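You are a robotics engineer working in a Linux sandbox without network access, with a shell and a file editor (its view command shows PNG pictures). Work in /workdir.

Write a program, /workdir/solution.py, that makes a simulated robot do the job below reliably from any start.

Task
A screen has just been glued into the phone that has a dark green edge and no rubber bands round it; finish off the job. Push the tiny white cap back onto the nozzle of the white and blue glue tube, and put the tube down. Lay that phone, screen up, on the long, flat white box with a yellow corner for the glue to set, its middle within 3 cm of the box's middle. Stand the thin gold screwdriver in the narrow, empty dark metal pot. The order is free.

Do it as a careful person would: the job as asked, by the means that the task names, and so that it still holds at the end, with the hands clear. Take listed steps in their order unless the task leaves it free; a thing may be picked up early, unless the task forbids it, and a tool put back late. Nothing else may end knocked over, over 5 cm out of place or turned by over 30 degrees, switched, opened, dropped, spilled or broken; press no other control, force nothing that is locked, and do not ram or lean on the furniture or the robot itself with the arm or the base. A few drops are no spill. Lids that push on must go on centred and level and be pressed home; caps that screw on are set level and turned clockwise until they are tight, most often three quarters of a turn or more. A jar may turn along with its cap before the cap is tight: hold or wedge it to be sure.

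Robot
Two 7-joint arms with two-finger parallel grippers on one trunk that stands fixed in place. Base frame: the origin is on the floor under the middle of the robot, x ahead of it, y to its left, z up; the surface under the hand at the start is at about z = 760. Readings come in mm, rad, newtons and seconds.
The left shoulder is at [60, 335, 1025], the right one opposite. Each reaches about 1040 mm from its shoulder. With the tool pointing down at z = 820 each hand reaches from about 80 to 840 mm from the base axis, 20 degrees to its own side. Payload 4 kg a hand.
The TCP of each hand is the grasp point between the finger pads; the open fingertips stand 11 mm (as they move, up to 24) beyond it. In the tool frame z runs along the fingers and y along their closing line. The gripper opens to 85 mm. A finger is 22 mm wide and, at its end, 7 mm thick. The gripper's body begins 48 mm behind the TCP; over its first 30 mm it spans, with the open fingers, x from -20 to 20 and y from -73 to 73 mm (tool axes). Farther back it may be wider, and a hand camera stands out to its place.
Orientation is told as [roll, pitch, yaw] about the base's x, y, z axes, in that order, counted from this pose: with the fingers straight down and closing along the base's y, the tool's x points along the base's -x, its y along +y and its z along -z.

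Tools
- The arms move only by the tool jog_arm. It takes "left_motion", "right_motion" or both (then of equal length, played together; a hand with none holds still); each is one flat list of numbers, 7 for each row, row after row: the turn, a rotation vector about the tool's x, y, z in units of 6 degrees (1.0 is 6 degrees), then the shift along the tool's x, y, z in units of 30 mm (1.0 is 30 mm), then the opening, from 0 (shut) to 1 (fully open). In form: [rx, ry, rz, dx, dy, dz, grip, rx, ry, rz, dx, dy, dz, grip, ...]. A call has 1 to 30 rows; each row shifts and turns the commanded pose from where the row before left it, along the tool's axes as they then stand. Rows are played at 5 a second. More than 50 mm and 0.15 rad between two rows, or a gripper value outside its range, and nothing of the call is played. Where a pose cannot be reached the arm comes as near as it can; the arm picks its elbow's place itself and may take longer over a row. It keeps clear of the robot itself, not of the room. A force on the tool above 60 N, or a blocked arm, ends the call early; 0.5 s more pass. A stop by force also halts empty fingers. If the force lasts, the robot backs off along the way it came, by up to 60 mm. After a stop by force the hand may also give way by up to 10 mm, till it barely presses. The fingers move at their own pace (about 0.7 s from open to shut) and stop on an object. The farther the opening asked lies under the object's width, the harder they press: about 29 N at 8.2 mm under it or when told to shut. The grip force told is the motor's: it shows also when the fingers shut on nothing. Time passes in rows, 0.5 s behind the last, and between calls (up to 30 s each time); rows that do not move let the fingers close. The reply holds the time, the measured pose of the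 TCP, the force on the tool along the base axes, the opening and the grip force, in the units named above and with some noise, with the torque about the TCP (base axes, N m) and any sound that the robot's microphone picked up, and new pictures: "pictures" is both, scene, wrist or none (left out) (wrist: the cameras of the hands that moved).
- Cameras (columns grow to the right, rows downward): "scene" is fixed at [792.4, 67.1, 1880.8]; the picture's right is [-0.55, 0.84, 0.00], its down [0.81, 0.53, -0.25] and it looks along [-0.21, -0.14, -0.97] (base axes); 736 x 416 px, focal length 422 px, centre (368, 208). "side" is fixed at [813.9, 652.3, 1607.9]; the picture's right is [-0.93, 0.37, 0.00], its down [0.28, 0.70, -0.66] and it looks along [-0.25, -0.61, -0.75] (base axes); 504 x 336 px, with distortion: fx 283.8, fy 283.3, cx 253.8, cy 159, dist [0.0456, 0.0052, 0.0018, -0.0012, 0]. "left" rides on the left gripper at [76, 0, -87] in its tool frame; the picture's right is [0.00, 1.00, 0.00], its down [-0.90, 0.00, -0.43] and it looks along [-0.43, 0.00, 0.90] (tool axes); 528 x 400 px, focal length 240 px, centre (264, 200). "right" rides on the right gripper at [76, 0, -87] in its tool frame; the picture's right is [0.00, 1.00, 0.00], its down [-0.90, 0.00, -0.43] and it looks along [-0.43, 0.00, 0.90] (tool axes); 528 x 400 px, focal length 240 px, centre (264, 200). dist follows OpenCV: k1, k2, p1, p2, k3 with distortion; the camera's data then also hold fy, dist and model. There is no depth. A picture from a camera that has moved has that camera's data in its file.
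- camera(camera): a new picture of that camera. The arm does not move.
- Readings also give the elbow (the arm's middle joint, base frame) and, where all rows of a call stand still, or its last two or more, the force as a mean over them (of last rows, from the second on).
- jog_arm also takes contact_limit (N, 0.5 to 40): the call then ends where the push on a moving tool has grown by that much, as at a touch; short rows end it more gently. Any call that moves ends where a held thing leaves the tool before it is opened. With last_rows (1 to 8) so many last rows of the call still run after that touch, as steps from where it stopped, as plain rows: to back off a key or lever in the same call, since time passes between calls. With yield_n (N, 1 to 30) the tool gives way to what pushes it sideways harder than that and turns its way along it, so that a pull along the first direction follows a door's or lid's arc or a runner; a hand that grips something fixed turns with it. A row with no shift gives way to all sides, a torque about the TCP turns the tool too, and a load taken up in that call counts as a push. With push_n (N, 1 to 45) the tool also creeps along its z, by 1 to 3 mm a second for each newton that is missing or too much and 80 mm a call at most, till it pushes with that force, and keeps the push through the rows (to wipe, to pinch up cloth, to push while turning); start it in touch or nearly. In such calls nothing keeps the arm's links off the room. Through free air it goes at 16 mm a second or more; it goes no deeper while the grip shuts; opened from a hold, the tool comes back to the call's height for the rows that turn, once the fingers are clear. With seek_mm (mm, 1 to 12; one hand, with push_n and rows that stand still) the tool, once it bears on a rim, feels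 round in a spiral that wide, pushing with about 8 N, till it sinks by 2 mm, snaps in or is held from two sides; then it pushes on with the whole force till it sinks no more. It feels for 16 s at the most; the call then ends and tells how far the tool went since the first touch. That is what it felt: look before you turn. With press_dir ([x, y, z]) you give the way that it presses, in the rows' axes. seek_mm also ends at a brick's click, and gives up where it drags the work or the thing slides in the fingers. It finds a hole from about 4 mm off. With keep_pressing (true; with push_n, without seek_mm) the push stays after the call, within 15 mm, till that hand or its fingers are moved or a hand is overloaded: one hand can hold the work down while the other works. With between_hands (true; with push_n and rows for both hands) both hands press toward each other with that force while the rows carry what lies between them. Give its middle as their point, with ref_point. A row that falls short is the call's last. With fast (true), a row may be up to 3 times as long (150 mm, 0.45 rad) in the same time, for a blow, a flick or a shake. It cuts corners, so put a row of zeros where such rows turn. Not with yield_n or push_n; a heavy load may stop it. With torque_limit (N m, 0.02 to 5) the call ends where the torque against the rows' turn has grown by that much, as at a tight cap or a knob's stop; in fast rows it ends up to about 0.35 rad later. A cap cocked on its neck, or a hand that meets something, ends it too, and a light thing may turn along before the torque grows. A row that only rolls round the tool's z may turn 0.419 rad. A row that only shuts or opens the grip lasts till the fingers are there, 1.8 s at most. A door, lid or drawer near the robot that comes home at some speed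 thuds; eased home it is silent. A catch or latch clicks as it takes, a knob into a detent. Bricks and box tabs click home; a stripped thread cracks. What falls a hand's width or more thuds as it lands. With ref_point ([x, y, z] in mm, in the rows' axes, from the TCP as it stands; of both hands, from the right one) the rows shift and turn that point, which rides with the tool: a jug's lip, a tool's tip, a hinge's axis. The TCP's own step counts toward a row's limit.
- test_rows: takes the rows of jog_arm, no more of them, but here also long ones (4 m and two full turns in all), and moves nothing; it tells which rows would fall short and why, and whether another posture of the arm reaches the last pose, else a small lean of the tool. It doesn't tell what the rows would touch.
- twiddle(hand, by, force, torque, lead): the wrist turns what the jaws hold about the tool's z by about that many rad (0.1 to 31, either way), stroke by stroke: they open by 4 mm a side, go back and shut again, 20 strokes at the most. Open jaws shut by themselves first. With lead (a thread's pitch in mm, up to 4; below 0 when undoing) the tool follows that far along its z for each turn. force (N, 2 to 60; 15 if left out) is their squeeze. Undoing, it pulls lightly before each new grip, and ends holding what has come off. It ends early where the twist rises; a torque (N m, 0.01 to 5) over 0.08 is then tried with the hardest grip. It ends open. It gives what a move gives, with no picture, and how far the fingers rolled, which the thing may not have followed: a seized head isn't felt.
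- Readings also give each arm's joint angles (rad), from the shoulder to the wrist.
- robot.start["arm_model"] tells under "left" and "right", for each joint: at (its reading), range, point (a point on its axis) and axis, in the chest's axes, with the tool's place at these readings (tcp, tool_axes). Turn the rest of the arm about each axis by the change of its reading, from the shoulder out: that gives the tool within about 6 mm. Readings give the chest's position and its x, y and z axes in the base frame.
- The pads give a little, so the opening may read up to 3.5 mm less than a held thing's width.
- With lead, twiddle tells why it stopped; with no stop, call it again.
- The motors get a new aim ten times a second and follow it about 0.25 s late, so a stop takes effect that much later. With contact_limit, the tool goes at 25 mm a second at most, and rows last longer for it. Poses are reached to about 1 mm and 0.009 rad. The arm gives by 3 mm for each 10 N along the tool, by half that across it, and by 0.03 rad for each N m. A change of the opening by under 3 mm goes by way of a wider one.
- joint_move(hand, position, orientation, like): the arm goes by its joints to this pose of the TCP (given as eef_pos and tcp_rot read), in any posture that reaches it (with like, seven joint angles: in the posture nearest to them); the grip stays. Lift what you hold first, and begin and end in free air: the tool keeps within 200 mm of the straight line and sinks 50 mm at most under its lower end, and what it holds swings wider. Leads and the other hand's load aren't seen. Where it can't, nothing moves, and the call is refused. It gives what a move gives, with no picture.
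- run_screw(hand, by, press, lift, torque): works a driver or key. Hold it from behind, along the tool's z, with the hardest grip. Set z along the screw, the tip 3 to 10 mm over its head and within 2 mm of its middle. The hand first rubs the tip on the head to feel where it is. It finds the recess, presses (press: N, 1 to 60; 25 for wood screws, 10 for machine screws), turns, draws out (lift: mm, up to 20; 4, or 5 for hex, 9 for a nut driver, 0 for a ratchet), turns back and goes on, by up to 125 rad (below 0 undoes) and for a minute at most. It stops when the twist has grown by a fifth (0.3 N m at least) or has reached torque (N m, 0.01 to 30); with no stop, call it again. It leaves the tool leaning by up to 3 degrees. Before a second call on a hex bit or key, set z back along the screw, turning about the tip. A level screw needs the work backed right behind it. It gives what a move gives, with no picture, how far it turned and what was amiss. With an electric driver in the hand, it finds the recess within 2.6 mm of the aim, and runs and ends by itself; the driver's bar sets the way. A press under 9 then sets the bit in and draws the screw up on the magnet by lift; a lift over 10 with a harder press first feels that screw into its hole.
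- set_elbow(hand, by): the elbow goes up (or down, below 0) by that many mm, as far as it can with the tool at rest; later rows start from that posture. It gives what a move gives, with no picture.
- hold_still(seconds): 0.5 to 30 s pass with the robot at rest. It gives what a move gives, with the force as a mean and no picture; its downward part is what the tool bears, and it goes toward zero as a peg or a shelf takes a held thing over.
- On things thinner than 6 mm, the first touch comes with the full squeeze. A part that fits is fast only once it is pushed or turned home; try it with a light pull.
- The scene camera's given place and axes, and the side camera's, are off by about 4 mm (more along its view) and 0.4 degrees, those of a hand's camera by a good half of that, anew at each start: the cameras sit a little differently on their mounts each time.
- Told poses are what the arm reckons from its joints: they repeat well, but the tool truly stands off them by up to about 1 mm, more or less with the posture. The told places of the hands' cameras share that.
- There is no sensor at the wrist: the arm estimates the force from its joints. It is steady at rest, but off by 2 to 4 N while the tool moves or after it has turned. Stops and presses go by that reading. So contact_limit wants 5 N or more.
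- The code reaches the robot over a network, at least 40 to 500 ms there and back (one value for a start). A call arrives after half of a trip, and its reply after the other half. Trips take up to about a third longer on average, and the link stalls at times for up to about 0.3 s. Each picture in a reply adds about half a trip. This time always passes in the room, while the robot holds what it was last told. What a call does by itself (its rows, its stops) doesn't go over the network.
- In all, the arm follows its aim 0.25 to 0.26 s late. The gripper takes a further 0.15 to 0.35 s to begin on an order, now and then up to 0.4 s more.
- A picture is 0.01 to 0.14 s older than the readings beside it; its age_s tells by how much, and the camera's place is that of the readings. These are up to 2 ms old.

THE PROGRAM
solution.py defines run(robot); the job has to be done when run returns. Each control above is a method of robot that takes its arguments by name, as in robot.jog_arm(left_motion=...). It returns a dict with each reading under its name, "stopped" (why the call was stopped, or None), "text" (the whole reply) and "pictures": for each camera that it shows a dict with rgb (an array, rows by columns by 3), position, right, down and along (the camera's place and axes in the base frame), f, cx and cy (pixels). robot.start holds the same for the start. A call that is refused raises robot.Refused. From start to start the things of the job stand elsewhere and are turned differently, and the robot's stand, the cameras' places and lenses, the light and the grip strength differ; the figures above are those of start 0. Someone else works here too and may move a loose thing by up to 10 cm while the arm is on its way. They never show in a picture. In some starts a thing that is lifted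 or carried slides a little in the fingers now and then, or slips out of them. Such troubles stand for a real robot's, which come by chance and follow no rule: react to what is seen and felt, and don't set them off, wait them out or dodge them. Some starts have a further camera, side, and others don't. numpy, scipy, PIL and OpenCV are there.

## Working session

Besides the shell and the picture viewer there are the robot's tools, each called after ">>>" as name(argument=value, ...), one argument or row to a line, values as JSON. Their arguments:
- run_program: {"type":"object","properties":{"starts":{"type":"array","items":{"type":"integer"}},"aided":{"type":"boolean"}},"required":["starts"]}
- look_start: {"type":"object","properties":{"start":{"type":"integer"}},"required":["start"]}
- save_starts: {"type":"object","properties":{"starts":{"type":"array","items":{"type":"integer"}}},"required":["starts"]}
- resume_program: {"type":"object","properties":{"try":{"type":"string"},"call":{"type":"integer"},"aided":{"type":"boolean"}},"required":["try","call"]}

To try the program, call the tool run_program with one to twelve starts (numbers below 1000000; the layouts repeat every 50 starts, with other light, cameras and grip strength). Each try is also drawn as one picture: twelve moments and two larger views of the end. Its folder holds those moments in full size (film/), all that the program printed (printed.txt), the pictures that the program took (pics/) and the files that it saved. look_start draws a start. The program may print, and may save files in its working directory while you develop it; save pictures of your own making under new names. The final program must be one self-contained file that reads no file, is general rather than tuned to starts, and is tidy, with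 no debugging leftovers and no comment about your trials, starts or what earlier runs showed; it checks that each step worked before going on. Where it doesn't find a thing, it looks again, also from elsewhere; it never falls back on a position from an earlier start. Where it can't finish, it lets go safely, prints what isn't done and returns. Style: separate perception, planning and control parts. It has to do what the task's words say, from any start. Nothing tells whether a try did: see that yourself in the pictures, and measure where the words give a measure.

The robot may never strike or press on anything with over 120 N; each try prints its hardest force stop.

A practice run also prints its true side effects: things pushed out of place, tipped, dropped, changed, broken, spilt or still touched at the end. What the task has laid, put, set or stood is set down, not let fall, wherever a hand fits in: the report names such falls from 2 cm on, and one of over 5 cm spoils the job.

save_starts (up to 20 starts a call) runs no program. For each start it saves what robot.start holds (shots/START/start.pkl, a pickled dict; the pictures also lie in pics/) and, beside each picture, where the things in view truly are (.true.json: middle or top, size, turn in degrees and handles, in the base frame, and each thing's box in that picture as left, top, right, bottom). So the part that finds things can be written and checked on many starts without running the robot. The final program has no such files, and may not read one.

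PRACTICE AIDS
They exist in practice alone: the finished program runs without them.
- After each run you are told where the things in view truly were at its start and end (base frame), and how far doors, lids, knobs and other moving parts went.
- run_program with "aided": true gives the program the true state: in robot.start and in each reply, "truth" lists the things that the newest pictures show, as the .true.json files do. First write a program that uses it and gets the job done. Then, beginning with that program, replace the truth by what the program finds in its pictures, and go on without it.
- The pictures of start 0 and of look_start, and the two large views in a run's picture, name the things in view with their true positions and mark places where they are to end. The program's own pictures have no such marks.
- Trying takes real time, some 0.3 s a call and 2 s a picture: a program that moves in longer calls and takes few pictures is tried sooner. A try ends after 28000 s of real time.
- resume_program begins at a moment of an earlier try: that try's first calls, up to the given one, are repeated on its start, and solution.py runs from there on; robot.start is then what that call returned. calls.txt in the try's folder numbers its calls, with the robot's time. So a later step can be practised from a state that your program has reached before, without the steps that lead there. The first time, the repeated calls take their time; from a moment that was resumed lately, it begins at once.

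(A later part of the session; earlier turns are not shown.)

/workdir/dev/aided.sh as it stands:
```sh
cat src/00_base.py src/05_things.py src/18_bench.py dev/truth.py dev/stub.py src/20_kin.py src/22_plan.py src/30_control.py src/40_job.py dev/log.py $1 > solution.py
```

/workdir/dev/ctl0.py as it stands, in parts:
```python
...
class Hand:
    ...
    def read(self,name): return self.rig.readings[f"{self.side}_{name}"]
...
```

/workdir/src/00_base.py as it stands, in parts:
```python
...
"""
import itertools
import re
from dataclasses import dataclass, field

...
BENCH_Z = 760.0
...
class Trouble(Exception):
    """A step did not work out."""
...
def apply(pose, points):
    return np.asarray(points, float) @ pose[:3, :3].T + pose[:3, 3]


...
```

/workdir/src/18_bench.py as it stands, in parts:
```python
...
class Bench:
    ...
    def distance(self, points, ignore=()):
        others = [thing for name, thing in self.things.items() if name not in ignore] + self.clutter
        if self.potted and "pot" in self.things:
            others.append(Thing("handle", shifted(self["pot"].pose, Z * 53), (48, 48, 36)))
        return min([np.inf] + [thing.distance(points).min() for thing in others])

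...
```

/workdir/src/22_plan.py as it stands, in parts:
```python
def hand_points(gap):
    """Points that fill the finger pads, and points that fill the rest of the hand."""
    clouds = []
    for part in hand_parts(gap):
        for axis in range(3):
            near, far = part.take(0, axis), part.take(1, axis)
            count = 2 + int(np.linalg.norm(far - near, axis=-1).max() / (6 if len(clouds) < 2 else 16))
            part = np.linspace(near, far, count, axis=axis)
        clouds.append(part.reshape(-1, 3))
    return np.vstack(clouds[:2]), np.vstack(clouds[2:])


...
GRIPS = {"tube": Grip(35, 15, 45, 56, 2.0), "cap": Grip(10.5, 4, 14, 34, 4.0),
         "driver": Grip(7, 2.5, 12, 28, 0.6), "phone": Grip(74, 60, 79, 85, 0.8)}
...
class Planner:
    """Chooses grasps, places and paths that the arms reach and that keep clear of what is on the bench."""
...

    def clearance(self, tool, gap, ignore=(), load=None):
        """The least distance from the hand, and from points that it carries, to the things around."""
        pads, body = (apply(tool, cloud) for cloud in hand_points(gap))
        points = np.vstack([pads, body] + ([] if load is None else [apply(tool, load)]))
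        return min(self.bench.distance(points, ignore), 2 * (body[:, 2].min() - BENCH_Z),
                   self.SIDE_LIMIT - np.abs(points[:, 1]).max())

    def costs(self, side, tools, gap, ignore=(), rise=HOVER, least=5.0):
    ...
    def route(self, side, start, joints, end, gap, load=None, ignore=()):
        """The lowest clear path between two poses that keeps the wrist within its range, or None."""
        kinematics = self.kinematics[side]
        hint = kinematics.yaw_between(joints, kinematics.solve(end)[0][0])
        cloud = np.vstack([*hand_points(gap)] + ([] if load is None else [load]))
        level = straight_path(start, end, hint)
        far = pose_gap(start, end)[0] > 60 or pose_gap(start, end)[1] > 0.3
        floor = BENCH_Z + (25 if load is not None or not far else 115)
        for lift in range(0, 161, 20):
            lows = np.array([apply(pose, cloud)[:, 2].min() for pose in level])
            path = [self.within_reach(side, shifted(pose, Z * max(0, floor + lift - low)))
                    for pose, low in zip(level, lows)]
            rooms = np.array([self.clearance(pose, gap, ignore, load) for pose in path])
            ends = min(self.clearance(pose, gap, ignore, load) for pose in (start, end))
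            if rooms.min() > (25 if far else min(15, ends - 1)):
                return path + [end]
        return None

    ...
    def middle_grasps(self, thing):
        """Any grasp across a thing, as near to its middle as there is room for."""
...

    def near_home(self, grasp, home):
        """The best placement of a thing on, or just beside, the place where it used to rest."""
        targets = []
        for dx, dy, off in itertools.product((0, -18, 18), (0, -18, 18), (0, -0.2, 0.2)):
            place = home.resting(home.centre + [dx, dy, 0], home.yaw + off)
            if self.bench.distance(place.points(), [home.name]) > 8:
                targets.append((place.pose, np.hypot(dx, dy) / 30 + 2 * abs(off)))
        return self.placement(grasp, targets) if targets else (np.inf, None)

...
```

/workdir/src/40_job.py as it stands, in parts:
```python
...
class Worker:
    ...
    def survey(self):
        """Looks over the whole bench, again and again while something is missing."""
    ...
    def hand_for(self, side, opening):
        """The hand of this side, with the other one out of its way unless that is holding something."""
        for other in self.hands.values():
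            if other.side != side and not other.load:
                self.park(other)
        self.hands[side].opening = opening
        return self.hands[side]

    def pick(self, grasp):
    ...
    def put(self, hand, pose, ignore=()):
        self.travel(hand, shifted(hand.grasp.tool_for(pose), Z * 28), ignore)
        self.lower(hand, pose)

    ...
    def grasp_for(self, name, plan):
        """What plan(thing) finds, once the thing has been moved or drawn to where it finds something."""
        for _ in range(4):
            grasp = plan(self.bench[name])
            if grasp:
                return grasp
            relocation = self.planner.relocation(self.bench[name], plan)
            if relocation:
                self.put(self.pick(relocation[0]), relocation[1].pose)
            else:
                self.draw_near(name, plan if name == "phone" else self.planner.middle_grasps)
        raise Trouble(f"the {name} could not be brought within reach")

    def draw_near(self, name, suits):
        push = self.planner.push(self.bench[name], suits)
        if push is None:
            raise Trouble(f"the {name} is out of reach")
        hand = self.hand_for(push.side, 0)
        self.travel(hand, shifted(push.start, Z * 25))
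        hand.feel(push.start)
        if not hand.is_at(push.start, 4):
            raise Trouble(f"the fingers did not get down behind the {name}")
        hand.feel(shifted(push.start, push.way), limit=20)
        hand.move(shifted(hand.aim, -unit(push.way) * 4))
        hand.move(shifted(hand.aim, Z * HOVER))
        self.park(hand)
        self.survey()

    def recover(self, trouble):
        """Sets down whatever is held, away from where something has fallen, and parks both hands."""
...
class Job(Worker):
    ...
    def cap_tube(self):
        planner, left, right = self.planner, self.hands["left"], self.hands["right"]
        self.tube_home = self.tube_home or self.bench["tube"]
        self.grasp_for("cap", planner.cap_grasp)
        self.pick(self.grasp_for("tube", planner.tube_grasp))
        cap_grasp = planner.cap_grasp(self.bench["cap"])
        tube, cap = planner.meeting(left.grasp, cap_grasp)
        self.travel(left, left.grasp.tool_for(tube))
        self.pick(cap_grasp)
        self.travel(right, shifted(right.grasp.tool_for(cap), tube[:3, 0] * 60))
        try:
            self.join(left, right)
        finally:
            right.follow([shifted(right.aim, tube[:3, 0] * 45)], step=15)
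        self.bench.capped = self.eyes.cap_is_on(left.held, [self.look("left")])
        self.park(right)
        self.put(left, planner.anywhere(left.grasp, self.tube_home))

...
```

```bash
cd /workdir && python3 - <<'E'
s=open('src/22_plan.py').read()
s=s.replace('''    def clearance(self, tool, gap, ignore=(), load=None):
        """The least distance from the hand, and from points that it carries, to the things around."""
        pads, body = (apply(tool, cloud) for cloud in hand_points(gap))
        points = np.vstack([pads, body] + ([] if load is None else [apply(tool, load)]))
        return min(self.bench.distance(points, ignore), 2 * (body[:, 2].min() - BENCH_Z),
                   self.SIDE_LIMIT - np.abs(points[:, 1]).max())
''','''    def clearance(self, tool, gap, ignore=(), load=None, side_limit=SIDE_LIMIT):
        """The least distance from the hand, and from points that it carries, to the things around."""
        pads, body = (apply(tool, cloud) for cloud in hand_points(gap))
        points = np.vstack([pads, body] + ([] if load is None else [apply(tool, load)]))
        if np.abs(points[:, 1]).max() > side_limit:
            return -np.inf
        return min(self.bench.distance(points, ignore), 2 * (body[:, 2].min() - BENCH_Z))
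''')
s=s.replace('''            rooms = np.array([self.clearance(pose, gap, ignore, load) for pose in path])
            ends = min(self.clearance(pose, gap, ignore, load) for pose in (start, end))
            if rooms.min() > (25 if far else min(15, ends - 1)):
''','''            *rooms, first, last = (self.clearance(pose, gap, ignore, load, self.SIDE_LIMIT + 30)
                                   for pose in path + [start, end])
            if min(rooms) > (25 if far else min(15, first - 1, last - 1)):
''')
s=s.replace('''    def near_home(self''','''    def unblocking(self, thing, suits):
        """The relocation of a neighbour that keeps the hands from this thing, or None."""
        for name in set(GRIPS) & set(self.bench.things) - {thing.name}:
            neighbour = self.bench[name]
            if neighbour.distance(thing.points()).min() < 70:
                others = {key: other for key, other in self.bench.things.items() if key != name}
                freed = Planner(self.kinematics, replace(self.bench, things=others))
                if suits(thing) or freed.middle_grasps(thing) or freed.push(thing, freed.middle_grasps):
                    relocation = self.relocation(neighbour, lambda goal: thing.distance(goal.points()).min() > 110)
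                    if relocation:
                        return relocation
        return None

    def near_home(self''')
s=s.replace("def unblocking(self, thing, suits):","def unblocking(self, thing):").replace("if suits(thing) or freed.middle_grasps","if freed.middle_grasps")
s=s.replace("for name in set(GRIPS) & set(self.bench.things) - {thing.name}:","for name in sorted(GRIPS.keys() & self.bench.things.keys() - {thing.name}):")
s=s.replace("def hand_points(gap):","@functools.lru_cache(maxsize=64)\ndef hand_points(gap):")
open('src/22_plan.py','w').write(s)
s=open('src/00_base.py').read()
s=s.replace("import itertools\n","import functools\nimport itertools\n").replace("dataclass, field","dataclass, field, replace")
open('src/00_base.py','w').write(s)
s=open('src/40_job.py').read()
s=s.replace('''        for _ in range(4):
            grasp = plan(self.bench[name])
            if grasp:
                return grasp
            relocation = self.planner.relocation(self.bench[name], plan)
            if relocation:
                self.put(self.pick(relocation[0]), relocation[1].pose)
            else:
                self.draw_near(name, plan if name == "phone" else self.planner.middle_grasps)
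        raise Trouble(f"the {name} could not be brought within reach")

    def draw_near(self, name, suits):
        push = self.planner.push(self.bench[name], suits)
        if push is None:
            raise Trouble(f"the {name} is out of reach")
        hand = self.hand_for(push.side, 0)
''','''        planner = self.planner
        for _ in range(6):
            thing = self.bench[name]
            if grasp := plan(thing):
                return grasp
            relocation = planner.relocation(thing, plan)
            if not relocation and (push := planner.push(thing, plan if name == "phone" else planner.middle_grasps)):
                self.draw_near(push)
            elif relocation := relocation or planner.unblocking(thing):
                self.put(self.pick(relocation[0]), relocation[1].pose)
            else:
                break
        raise Trouble(f"the {name} is out of reach")

    def draw_near(self, push):
        name, hand = push.outcome.name, self.hand_for(push.side, 0)
''')
s=s.replace('''        self.tube_home = self.tube_home or self.bench["tube"]
        self.grasp_for("cap"''','''        self.grasp_for("cap"''')
s=s.replace('''                self.survey()
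                pending''','''                self.survey()
                self.tube_home = self.tube_home or self.bench.things.get("tube")
                pending''')
open('src/40_job.py','w').write(s)
E
sh dev/aided.sh; timeout 500 python3 dev/mock.py 15,27 | cut -c1-100 | uniq; timeout 300 python3 dev/mock.py 0,1,4,6,7 cap,tube,driver,phone | uniq
```

```text
== 15   unreachable right [ 453. -301. 1076.]
The job is done.
    134 calls 11 s
== 27 The job is done.
    89 calls 8 s
== 0   slip cap [ 635. -174.  765.] 168
Trying again: the cap is not in the fingers.
  slip tube [617.  64. 768.] -128
  unreachable right [ 535. -106.  875.]
  slip driver [666. -14. 764.] 155
Trying again: the driver is not in the fingers.
Trying again: the driver is out of reach.
The job is done.
    199 calls 14 s
== 1   slip cap [636. -94. 765.] -21
Trying again: the cap is not in the fingers.
  slip tube [621.  40. 768.] -149
Trying again: the tube is not in the fingers.
  slip driver [534. -99. 764.] 32
Trying again: the driver is not in the fingers.
  slip phone [784. 217. 764.] -9
Trying again: the phone is not in the fingers.
Trying again: the phone is out of reach.
Not done: the phone is not on the box.
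    170 calls 14 s
== 4 The job is done.
    72 calls 3 s
== 6   slip cap [ 588. -122.  765.] -75
Trying again: the cap is not in the fingers.
  slip tube [675.  32. 768.] -96
Trying again: the tube is not in the fingers.
The job is done.
    132 calls 11 s
== 7   slip cap [ 692. -185.  765.] 63
Trying again: the cap is not in the fingers.
  slip tube [625.  31. 768.] 177
  unreachable right [ 545. -140.  894.]
  slip driver [ 716. -218.  764.] 177
Trying again: the driver is not in the fingers.
  slip phone [764.  13. 764.] -87
Trying again: the phone is not in the fingers.
The job is done.
    148 calls 14 s
```

>>> run_program(
  starts=[4,5,7,8,9,11,14,15,21,23,27,34],
  aided=true,
)

```text
start 4: the program ran to its end; ended at 229 s after 104 calls; force stops 0; side effects: none; picture: runs/013_start4/film.png
truly, at the start (base frame, mm): glue tube middle [699.0, -111.0, 768.0], turned -90.0 degrees; green phone middle [757.0, 85.0, 764.0], turned -90.0 degrees; screen box middle [737.0, 371.0, 769.0], turned 10.0 degrees; pentalobe screwdriver middle [579.0, 56.0, 764.0], turned 85.0 degrees; steel pot middle [611.0, -145.0, 795.0], turned -152.0 degrees
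truly, at the end (base frame, mm): glue tube middle [699.0, -111.0, 768.0], turned -92.0 degrees; green phone middle [736.0, 371.0, 782.0], turned 10.0 degrees; screen box middle [737.0, 371.0, 769.0], turned 10.0 degrees; pentalobe screwdriver middle [611.0, -145.0, 814.0], turned 9.0 degrees; steel pot middle [611.0, -145.0, 795.0], turned -152.0 degrees; watch display middle [670.0, -330.0, 764.0], turned -90.0 degrees; board brush middle [700.0, -550.0, 766.0], turned 0.0 degrees
truly, parts that move: solder sucker plunger slides from 0 (shut) to 24 (open) mm: -0 at the start, -0 to -0 on the way, -0 at the end
The job is done.

start 5: the program ran to its end; ended at 298 s after 146 calls; force stops 0; side effects: none; picture: runs/013_start5/film.png
truly, at the start (base frame, mm): glue tube middle [699.0, -111.0, 768.0], turned -90.0 degrees; green phone middle [837.0, -45.0, 764.0], turned -90.0 degrees; screen box middle [828.0, 134.0, 769.0], turned 25.0 degrees; pentalobe screwdriver middle [743.0, -194.0, 764.0], turned -56.0 degrees; steel pot middle [822.0, -320.0, 795.0], turned -125.0 degrees; watch display middle [670.0, -330.0, 764.0], turned -90.0 degrees; glue cap middle [680.0, -200.0, 769.0], turned -90.0 degrees
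truly, at the end (base frame, mm): glue tube middle [700.0, -111.0, 768.0], turned -107.0 degrees; green phone middle [827.0, 133.0, 782.0], turned 25.0 degrees; screen box middle [828.0, 134.0, 769.0], turned 25.0 degrees; pentalobe screwdriver middle [821.0, -316.0, 813.0], turned 113.0 degrees; steel pot middle [822.0, -320.0, 795.0], turned -125.0 degrees; watch display middle [670.0, -330.0, 764.0], turned -90.0 degrees; board brush middle [700.0, -550.0, 766.0], turned 0.0 degrees
truly, parts that move: solder sucker plunger slides from 0 (shut) to 24 (open) mm: -0 at the start, -0 to -0 on the way, -0 at the end; booster volt dial turns from 0 (shut) to 270 (open) degrees: 0 at the start, 0 to 0 on the way, 0 at the end
The job is done.

start 7: the program ran to its end; ended at 244 s after 119 calls; force stops 0; side effects: none; picture: runs/013_start7/film.png
truly, at the start (base frame, mm): glue tube middle [649.0, -111.0, 768.0], turned -90.0 degrees; green phone middle [756.0, -12.0, 764.0], turned -90.0 degrees; screen box middle [768.0, 263.0, 769.0], turned -89.0 degrees; pentalobe screwdriver middle [753.0, -213.0, 764.0], turned 35.0 degrees; steel pot middle [557.0, -209.0, 795.0], turned 103.0 degrees; glue cap middle [630.0, -200.0, 769.0], turned -90.0 degrees; watch display middle [620.0, -330.0, 764.0], turned -90.0 degrees
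truly, at the end (base frame, mm): glue tube middle [650.0, -113.0, 768.0], turned -91.0 degrees; green phone middle [769.0, 263.0, 782.0], turned -83.0 degrees; screen box middle [768.0, 263.0, 769.0], turned -89.0 degrees; pentalobe screwdriver middle [558.0, -211.0, 814.0], turned -63.0 degrees; steel pot middle [557.0, -209.0, 795.0], turned 103.0 degrees; watch display middle [620.0, -330.0, 764.0], turned -90.0 degrees; board brush middle [650.0, -550.0, 766.0], turned 0.0 degrees; glue cap middle [591.0, -112.0, 774.0], turned 175.0 degrees; connector board middle [703.0, -660.0, 766.0], turned -6.0 degrees; camera parts box middle [700.0, -675.0, 772.0], turned -10.0 degrees; camera module middle [697.0, -691.0, 767.0], turned -14.0 degrees; booster volt dial middle [565.0, 789.0, 778.0], turned to 0.0 degrees (shut 0.0, open 270.0)
truly, parts that move: booster volt dial turns from 0 (shut) to 270 (open) degrees: 0 at the start, 0 to 0 on the way, 0 at the end; solder sucker plunger slides from 0 (shut) to 24 (open) mm: -0 at the start, -0 to -0 on the way, -0 at the end
The job is done.

start 8: the program ran to its end; ended at 690 s after 276 calls; force stops 0; side effects: none; picture: runs/013_start8/film.png
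truly, at the start (base frame, mm): glue tube middle [650.0, -61.0, 768.0], turned -90.0 degrees; green phone middle [754.0, 295.0, 764.0], turned -90.0 degrees; screen box middle [593.0, 412.0, 769.0], turned -80.0 degrees; pentalobe screwdriver middle [558.0, 97.0, 764.0], turned -74.0 degrees; steel pot middle [749.0, -45.0, 795.0], turned 81.0 degrees; glue cap middle [630.0, -150.0, 769.0], turned -90.0 degrees; watch display middle [620.0, -280.0, 764.0], turned -90.0 degrees
truly, at the end (base frame, mm): glue tube middle [652.0, -41.0, 768.0], turned -91.0 degrees; green phone middle [593.0, 412.0, 782.0], turned -80.0 degrees; screen box middle [593.0, 412.0, 769.0], turned -80.0 degrees; pentalobe screwdriver middle [750.0, -44.0, 814.0], turned -13.0 degrees; steel pot middle [749.0, -45.0, 795.0], turned 81.0 degrees; board brush middle [650.0, -500.0, 766.0], turned 0.0 degrees; watch display middle [620.0, -280.0, 764.0], turned -90.0 degrees; camera parts box middle [700.0, -625.0, 772.0], turned -10.0 degrees
truly, parts that move: solder sucker plunger slides from 0 (shut) to 24 (open) mm: -0 at the start, -0 to -0 on the way, -0 at the end; parts box lid turns from 0 (shut) to 110 (open) degrees: -0 at the start, -0 to -0 on the way, -0 at the end
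Trying again: the cap is not in the fingers.
Trying again: the fingers did not close on the cap.
Trying again: the fingers did not close on the cap.
Trying again: the cap is not where it was.
Trying again: the fingers did not close on the cap.
Trying again: the fingers did not close on the cap.
Not done: the cap is not on the tube.

start 9: the program ran to its end; ended at 251 s after 118 calls; force stops 0; side effects: none; picture: runs/013_start9/film.png
truly, at the start (base frame, mm): glue tube middle [699.0, -111.0, 768.0], turned -90.0 degrees; green phone middle [637.0, 155.0, 764.0], turned -90.0 degrees; screen box middle [821.0, 429.0, 769.0], turned -64.0 degrees; pentalobe screwdriver middle [798.0, -167.0, 764.0], turned 72.0 degrees; steel pot middle [697.0, -422.0, 795.0], turned 25.0 degrees; glue cap middle [680.0, -200.0, 769.0], turned -90.0 degrees; watch display middle [670.0, -330.0, 764.0], turned -90.0 degrees
truly, at the end (base frame, mm): glue tube middle [700.0, -110.0, 768.0], turned -93.0 degrees; green phone middle [821.0, 429.0, 782.0], turned -52.0 degrees; screen box middle [821.0, 429.0, 769.0], turned -64.0 degrees; pentalobe screwdriver middle [698.0, -424.0, 814.0], turned 154.0 degrees; steel pot middle [697.0, -422.0, 795.0], turned 25.0 degrees; watch display middle [670.0, -330.0, 764.0], turned -90.0 degrees; board brush middle [700.0, -550.0, 766.0], turned 0.0 degrees
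truly, parts that move: solder sucker plunger slides from 0 (shut) to 24 (open) mm: -0 at the start, -0 to -0 on the way, -0 at the end
The job is done.

start 11: the program ran to its end; ended at 230 s after 118 calls; force stops 0; side effects: none; picture: runs/013_start11/film.png
truly, at the start (base frame, mm): glue tube middle [699.0, -111.0, 768.0], turned -90.0 degrees; green phone middle [698.0, 75.0, 764.0], turned -90.0 degrees; screen box middle [725.0, 333.0, 769.0], turned 97.0 degrees; pentalobe screwdriver middle [821.0, 106.0, 764.0], turned 68.0 degrees; steel pot middle [671.0, -430.0, 795.0], turned -35.0 degrees
truly, at the end (base frame, mm): glue tube middle [699.0, -111.0, 768.0], turned -91.0 degrees; green phone middle [725.0, 334.0, 782.0], turned 97.0 degrees; screen box middle [725.0, 333.0, 769.0], turned 97.0 degrees; pentalobe screwdriver middle [672.0, -430.0, 814.0], turned -134.0 degrees; steel pot middle [671.0, -430.0, 795.0], turned -35.0 degrees; watch display middle [670.0, -330.0, 764.0], turned -90.0 degrees; board brush middle [700.0, -550.0, 766.0], turned 0.0 degrees; glue cap middle [640.0, -111.0, 774.0], turned -173.0 degrees
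truly, parts that move: solder sucker plunger slides from 0 (shut) to 24 (open) mm: -0 at the start, -0 to -0 on the way, -0 at the end
The job is done.

start 14: the program ran to its end; ended at 621 s after 350 calls; force stops 0; side effects: none; picture: runs/013_start14/film.png
truly, at the start (base frame, mm): glue tube middle [699.0, -161.0, 768.0], turned -90.0 degrees; green phone middle [793.0, -41.0, 764.0], turned -90.0 degrees; screen box middle [698.0, 420.0, 769.0], turned -138.0 degrees; pentalobe screwdriver middle [609.0, 90.0, 764.0], turned 71.0 degrees; steel pot middle [629.0, -318.0, 795.0], turned 12.0 degrees; glue cap middle [680.0, -250.0, 769.0], turned -90.0 degrees; watch display middle [670.0, -380.0, 764.0], turned -90.0 degrees
truly, at the end (base frame, mm): glue tube middle [701.0, -159.0, 768.0], turned -95.0 degrees; green phone middle [735.0, 314.0, 764.0], turned 34.0 degrees; screen box middle [700.0, 416.0, 769.0], turned -136.0 degrees; pentalobe screwdriver middle [629.0, -320.0, 814.0], turned 144.0 degrees; steel pot middle [629.0, -318.0, 795.0], turned 12.0 degrees; watch display middle [670.0, -380.0, 764.0], turned -90.0 degrees; board brush middle [700.0, -600.0, 766.0], turned 0.0 degrees; glue cap middle [642.0, -152.0, 774.0], turned -171.0 degrees
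truly, parts that move: booster volt dial turns from 0 (shut) to 270 (open) degrees: 0 at the start, 0 to 0 on the way, 0 at the end; solder sucker plunger slides from 0 (shut) to 24 (open) mm: -0 at the start, -0 to -0 on the way, -0 at the end
Trying again: the fingers did not close on the driver.
Trying again: the fingers did not close on the driver.
Trying again: the fingers did not close on the driver.
Trying again: the phone is not in the fingers.
Trying again: the phone is not in the fingers.
Trying again: the fingers did not close on the phone.
Trying again: the fingers did not close on the driver.
Trying again: the phone is out of reach.
Trying again: the phone is out of reach.
Trying again: the phone is out of reach.
Not done: the phone is not on the box.

start 15: the program ran to its end; ended at 252 s after 129 calls; force stops 0; side effects: none; picture: runs/013_start15/film.png
truly, at the start (base frame, mm): glue tube middle [749.0, -111.0, 768.0], turned -90.0 degrees; green phone middle [867.0, -74.0, 764.0], turned -90.0 degrees; screen box middle [775.0, 143.0, 769.0], turned -94.0 degrees; pentalobe screwdriver middle [674.0, -9.0, 764.0], turned -144.0 degrees; steel pot middle [832.0, -349.0, 795.0], turned 23.0 degrees; watch display middle [720.0, -330.0, 764.0], turned -90.0 degrees; glue cap middle [730.0, -200.0, 769.0], turned -90.0 degrees
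truly, at the end (base frame, mm): glue tube middle [751.0, -112.0, 768.0], turned -91.0 degrees; green phone middle [775.0, 143.0, 782.0], turned -82.0 degrees; screen box middle [775.0, 143.0, 769.0], turned -94.0 degrees; pentalobe screwdriver middle [833.0, -350.0, 814.0], turned 88.0 degrees; steel pot middle [832.0, -349.0, 795.0], turned 23.0 degrees; watch display middle [720.0, -330.0, 764.0], turned -90.0 degrees; board brush middle [750.0, -550.0, 766.0], turned 0.0 degrees
truly, parts that move: solder sucker plunger slides from 0 (shut) to 24 (open) mm: -0 at the start, -0 to -0 on the way, -0 at the end; booster volt dial turns from 0 (shut) to 270 (open) degrees: 0 at the start, 0 to 0 on the way, 0 at the end
The job is done.

start 21: the program ran to its end; ended at 303 s after 140 calls; force stops 0; side effects: none; picture: runs/013_start21/film.png
truly, at the start (base frame, mm): glue tube middle [749.0, -161.0, 768.0], turned -90.0 degrees; green phone middle [869.0, -51.0, 764.0], turned -90.0 degrees; screen box middle [741.0, 334.0, 769.0], turned -62.0 degrees; pentalobe screwdriver middle [697.0, -70.0, 764.0], turned -57.0 degrees; steel pot middle [811.0, -226.0, 795.0], turned 106.0 degrees
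truly, at the end (base frame, mm): glue tube middle [750.0, -160.0, 768.0], turned -91.0 degrees; green phone middle [741.0, 334.0, 782.0], turned -62.0 degrees; screen box middle [741.0, 334.0, 769.0], turned -62.0 degrees; pentalobe screwdriver middle [812.0, -226.0, 814.0], turned -53.0 degrees; steel pot middle [811.0, -226.0, 795.0], turned 106.0 degrees; watch display middle [720.0, -380.0, 764.0], turned -90.0 degrees; board brush middle [750.0, -600.0, 766.0], turned 0.0 degrees; booster volt dial middle [665.0, 739.0, 778.0], turned to 0.0 degrees (shut 0.0, open 270.0)
truly, parts that move: booster volt dial turns from 0 (shut) to 270 (open) degrees: 0 at the start, 0 to 0 on the way, 0 at the end; solder sucker plunger slides from 0 (shut) to 24 (open) mm: -0 at the start, -0 to -0 on the way, -0 at the end
The job is done.

start 23: the program ran to its end; ended at 1215 s after 585 calls; force stops 0; side effects: glue tube/cap on the floor; glue tube/cap was dropped, not set down; picture: runs/013_start23/film.png
truly, at the start (base frame, mm): glue tube middle [749.0, -111.0, 768.0], turned -90.0 degrees; green phone middle [848.0, 32.0, 764.0], turned -90.0 degrees; screen box middle [710.0, 456.0, 769.0], turned -173.0 degrees; pentalobe screwdriver middle [865.0, -119.0, 764.0], turned 7.0 degrees; steel pot middle [701.0, -402.0, 795.0], turned 105.0 degrees
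truly, at the end (base frame, mm): glue tube middle [749.0, -111.0, 768.0], turned -90.0 degrees; green phone middle [710.0, 456.0, 782.0], turned -173.0 degrees; screen box middle [710.0, 456.0, 769.0], turned -173.0 degrees; pentalobe screwdriver middle [701.0, -402.0, 814.0], turned 53.0 degrees; steel pot middle [701.0, -402.0, 795.0], turned 105.0 degrees; watch display middle [720.0, -330.0, 764.0], turned -90.0 degrees; board brush middle [747.0, -555.0, 766.0], turned -2.0 degrees
truly, parts that move: solder sucker plunger slides from 0 (shut) to 24 (open) mm: -0 at the start, -0 to -0 on the way, -0 at the end; booster volt dial turns from 0 (shut) to 270 (open) degrees: 0 at the start, 0 to 0 on the way, 0 at the end; parts box lid turns from 0 (shut) to 110 (open) degrees: -0 at the start, -0 to -0 on the way, -0 at the end
Trying again: the cap is not in the fingers.
Trying again: the cap would not snap onto the nozzle.
Trying again: the cap is not in the fingers.
Trying again: the phone is not where it was.
Trying again: the phone is not in the fingers.
Trying again: the cap would not snap onto the nozzle.
Trying again: there is no place for the two hands to meet.
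Trying again: there is no place for the two hands to meet.
Not done: the cap is not on the tube.

start 27: the program ran to its end; ended at 594 s after 309 calls; force stops 0; side effects: none; picture: runs/013_start27/film.png
truly, at the start (base frame, mm): glue tube middle [750.0, -111.0, 768.0], turned -90.0 degrees; green phone middle [877.0, 79.0, 764.0], turned -90.0 degrees; screen box middle [812.0, 423.0, 769.0], turned -71.0 degrees; pentalobe screwdriver middle [742.0, 25.0, 764.0], turned -90.0 degrees; steel pot middle [662.0, -390.0, 795.0], turned 77.0 degrees
truly, at the end (base frame, mm): glue tube middle [751.0, -110.0, 768.0], turned -88.0 degrees; green phone middle [812.0, 423.0, 782.0], turned -59.0 degrees; screen box middle [812.0, 423.0, 769.0], turned -71.0 degrees; pentalobe screwdriver middle [662.0, -385.0, 813.0], turned 98.0 degrees; steel pot middle [662.0, -390.0, 795.0], turned 77.0 degrees; watch display middle [720.0, -330.0, 764.0], turned -90.0 degrees; board brush middle [750.0, -549.0, 766.0], turned 0.0 degrees
truly, parts that move: booster volt dial turns from 0 (shut) to 270 (open) degrees: 0 at the start, 0 to 0 on the way, 0 at the end; solder sucker plunger slides from 0 (shut) to 24 (open) mm: -0 at the start, -0 to -0 on the way, -0 at the end
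Trying again: the cap is not in the fingers.
Trying again: the cap is not where it was.
Trying again: the fingers did not close on the cap.
Trying again: there is no place for the two hands to meet.
Trying again: there is no place for the two hands to meet.
Trying again: there is no place for the two hands to meet.
Not done: the cap is not on the tube.

start 34: the program ran to its end; ended at 335 s after 143 calls; force stops 0; side effects: none; picture: runs/013_start34/film.png
truly, at the start (base frame, mm): glue tube middle [749.0, -111.0, 768.0], turned -90.0 degrees; green phone middle [697.0, 79.0, 764.0], turned -90.0 degrees; screen box middle [755.0, 274.0, 769.0], turned -36.0 degrees; pentalobe screwdriver middle [838.0, -195.0, 764.0], turned -25.0 degrees; steel pot middle [879.0, -429.0, 795.0], turned 172.0 degrees
truly, at the end (base frame, mm): glue tube middle [750.0, -111.0, 768.0], turned -91.0 degrees; green phone middle [755.0, 274.0, 782.0], turned -36.0 degrees; screen box middle [755.0, 274.0, 769.0], turned -36.0 degrees; pentalobe screwdriver middle [880.0, -428.0, 814.0], turned 180.0 degrees; steel pot middle [879.0, -429.0, 795.0], turned 172.0 degrees; watch display middle [720.0, -330.0, 764.0], turned -90.0 degrees; board brush middle [750.0, -550.0, 766.0], turned 0.0 degrees
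truly, parts that move: solder sucker plunger slides from 0 (shut) to 24 (open) mm: -0 at the start, -0 to -0 on the way, -0 at the end; booster volt dial turns from 0 (shut) to 270 (open) degrees: 0 at the start, 0 to 0 on the way, 0 at the end
Trying again: the phone is not where it was.
The job is done.
```

```bash
cd /workdir && ls && wc -l src/* dev/*.py && cat src/00_base.py src/05_things.py src/18_bench.py
```

```text
dev
pics
runs
shots
solution.py
src
start0
   93 src/00_base.py
   85 src/05_things.py
   34 src/18_bench.py
   87 src/20_kin.py
  361 src/22_plan.py
  128 src/30_control.py
  289 src/40_job.py
    7 dev/crop.py
   62 dev/ctl0.py
   26 dev/e1.py
   21 dev/e2.py
   21 dev/e3.py
   16 dev/e4.py
   14 dev/e5.py
  136 dev/job0.py
   40 dev/lib0.py
   56 dev/log.py
   63 dev/mock.py
   13 dev/mont.py
    8 dev/pk.py
   26 dev/stub.py
    9 dev/summ.py
   17 dev/t1.py
   21 dev/t2.py
   10 dev/tri.py
   25 dev/truth.py
 1668 total
"""Finish a phone repair: cap the glue tube, stand the screwdriver in its pot, lay the phone on its box.

Lengths are in mm and angles in radians. Poses are 4 x 4 matrices, in the base frame unless named otherwise.
The file has four parts: perception, planning, control and the job that strings them together.
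"""
import functools
import itertools
import re
from dataclasses import dataclass, field, replace

import cv2
import numpy as np
from scipy import ndimage, optimize, spatial
from scipy.spatial.transform import Rotation, Slerp

BENCH_Z = 760.0
SIDES = ("left", "right")
OUTWARD = {"left": 1, "right": -1}
X, Y, Z = np.eye(3)
TOOL_DOWN = np.diag([-1.0, 1.0, -1.0])
FULL_GAP = 85.0
CAMERA_MOUNT = np.array([76.0, 0.0, -87.0])


class Trouble(Exception):
    """A step did not work out."""


class Slip(Trouble):
    """A thing has left the fingers."""

    def __init__(self, thing):
        super().__init__(f"the {thing.name} is not in the fingers")
        self.thing = thing


def unit(v):
    v = np.asarray(v, float)
    return v / np.linalg.norm(v, axis=-1, keepdims=True)


def turn(axis, angle):
    return Rotation.from_rotvec(unit(axis) * angle).as_matrix()


def turn_vector(rotation):
    return Rotation.from_matrix(rotation).as_rotvec()


def heading(yaw):
    return np.array([np.cos(yaw), np.sin(yaw), 0.0])


def wrap(angle, period=2 * np.pi):
    return (angle + period / 2) % period - period / 2


def frame(position, rotation=np.eye(3)):
    pose = np.eye(4)
    pose[:3, :3], pose[:3, 3] = rotation, position
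    return pose


def axes_from(z, x):
    """The rotation with this z axis whose x axis comes nearest to the given one."""
    z = unit(z)
    x = unit(x - z * (x @ z))
    return np.column_stack([x, np.cross(z, x), z])


def shifted(pose, by):
    return frame(pose[:3, 3] + by, pose[:3, :3])


def apply(pose, points):
    return np.asarray(points, float) @ pose[:3, :3].T + pose[:3, 3]


def between(a, b, share):
    step = Rotation.from_rotvec(share * turn_vector(a[:3, :3].T @ b[:3, :3])).as_matrix()
    return frame(a[:3, 3] + share * (b[:3, 3] - a[:3, 3]), a[:3, :3] @ step)


def pose_gap(a, b):
    """Distance and angle between two poses."""
    return np.linalg.norm(a[:3, 3] - b[:3, 3]), np.linalg.norm(turn_vector(a[:3, :3].T @ b[:3, :3]))


def finger_reach(gap):
    """How far the fingertips stand beyond the TCP at this opening."""
    return float(np.interp(gap, [0, 9, 20, 40, 60, 74.5, 85], [23.9, 24.3, 24.1, 22.6, 19.0, 15.3, 11.0]))


# Length, width and height of each thing. Its x axis runs along its length: to the nozzle, the tip or the mouth.
SIZES = {"tube": (102, 42, 24), "cap": (18, 11, 11), "driver": (100, 8, 8),
         "phone": (158, 74, 8), "box": (190, 95, 18), "pot": (32, 32, 70)}
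# A tapering thing lies with its x axis rising by this angle and its middle at this height.
TAPERS = {"tube": (np.radians(6), 8.0), "cap": (np.radians(7), 4.7)}
POT_FLOOR = 3.0


@dataclass
class Thing:
    name: str
    pose: np.ndarray
    size: tuple

    @classmethod
    def lying(cls, name, place, yaw, base=BENCH_Z):
        size, rotation = SIZES[name], turn(Z, yaw)
        height = size[2] / 2
        if name in TAPERS:
            rise, height = TAPERS[name]
            rotation = rotation @ turn(Y, -rise)
        return cls(name, frame([place[0], place[1], base + height], rotation), size)

    @classmethod
    def standing(cls, name, place, yaw=0.0, base=BENCH_Z):
        size = SIZES[name]
        return cls(name, frame([place[0], place[1], base + size[0] / 2], turn(Z, yaw) @ turn(Y, np.pi / 2)), size)

    def resting(self, place, yaw):
        """The same thing, the same way up, elsewhere on the bench."""
        return (Thing.standing if self.upright else Thing.lying)(self.name, place, yaw)

    def at(self, pose):
        return Thing(self.name, pose, self.size)

    @property
    def centre(self):
        return self.pose[:3, 3]

    @property
    def axis(self):
        return self.pose[:3, 0]

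    @property
    def front(self):
        return self.centre + self.axis * self.size[0] / 2

    @property
    def yaw(self):
        return np.arctan2(-self.pose[0, 1], self.pose[1, 1])

    @property
    def upright(self):
        return abs(self.axis[2]) > 0.7

    def corners(self):
        return apply(self.pose, np.array(list(itertools.product((-0.5, 0.5), repeat=3))) * self.size)

    def points(self):
        grid = [np.linspace(-s / 2, s / 2, 2 + int(s / 12)) for s in self.size]
        return apply(self.pose, np.array(list(itertools.product(*grid))))

    def distance(self, points):
        outside = np.abs((points - self.centre) @ self.pose[:3, :3]) - np.array(self.size) / 2
        return np.linalg.norm(np.maximum(outside, 0), axis=-1) + np.minimum(outside.max(-1), 0)


def hand_parts(gap):
    """The hand as prisms in the tool frame, each given by two rectangles (x from, x to, y from, y to, z).

    The first two are the finger pads.
    """
    tip, half = finger_reach(gap), gap / 2
    knuckle = 46 + 27 * gap / FULL_GAP
    finger = [[(-11, 11, half, half + 7.5, tip), (-11, 11, half, half + 7.5, tip - 38)],
              [(-9, 9, half + 7, half + 12, tip - 9), (-11, 11, half + 7, half + 18, tip - 38)],
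              [(-19, 19, half + 2, half + 21, tip - 38), (-20, 20, 8, knuckle, -62)]]
    parts = [[(a, b, s * c, s * d, z) for a, b, c, d, z in part] for part in finger for s in (1, -1)]
    for rectangle, near, far in [((-20, 20, -knuckle, knuckle), -57, -78), ((-34, 34, -34, 34), -78, -310),
                                 ((38, 101, -14, 14), -76, -112), ((38, 87, -48, 48), -137, -165),
                                 ((-58, -38, -15, 15), -77, -115)]:
        parts.append([(*rectangle, near), (*rectangle, far)])
    return [np.array([[[(x, y, r[4]) for y in r[2:4]] for x in r[:2]] for r in part], float) for part in parts]


@dataclass
class Bench:
    """What is known of the bench: the x of its near edge, the job's things and other things."""
    near_edge: float = 0.0
    things: dict = field(default_factory=dict)
    clutter: list = field(default_factory=list)
    capped: bool = False
    potted: bool = False
    DEPTH = 250.0

    def __getitem__(self, name):
        if name not in self.things:
            raise Trouble(f"the {name} was not found")
        return self.things[name]

    @property
    def missing(self):
        stowed = {"cap": self.capped, "driver": self.potted}
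        return [name for name in SIZES if name not in self.things and not stowed.get(name)]

    def distance(self, points, ignore=()):
        others = [thing for name, thing in self.things.items() if name not in ignore] + self.clutter
        if self.potted and "pot" in self.things:
            others.append(Thing("handle", shifted(self["pot"].pose, Z * 53), (48, 48, 36)))
        return min([np.inf] + [thing.distance(points).min() for thing in others])

    def has_room(self, thing, space, margin=15.0):
        """Whether a thing would lie this far from all others and, with a margin, that far within the bench."""
        points = thing.points()
        depth = points[:, 0] - self.near_edge
        inside = depth.min() > 15 and (not margin or depth.max() < self.DEPTH - margin)
        return inside and self.distance(points, [thing.name]) > space
```

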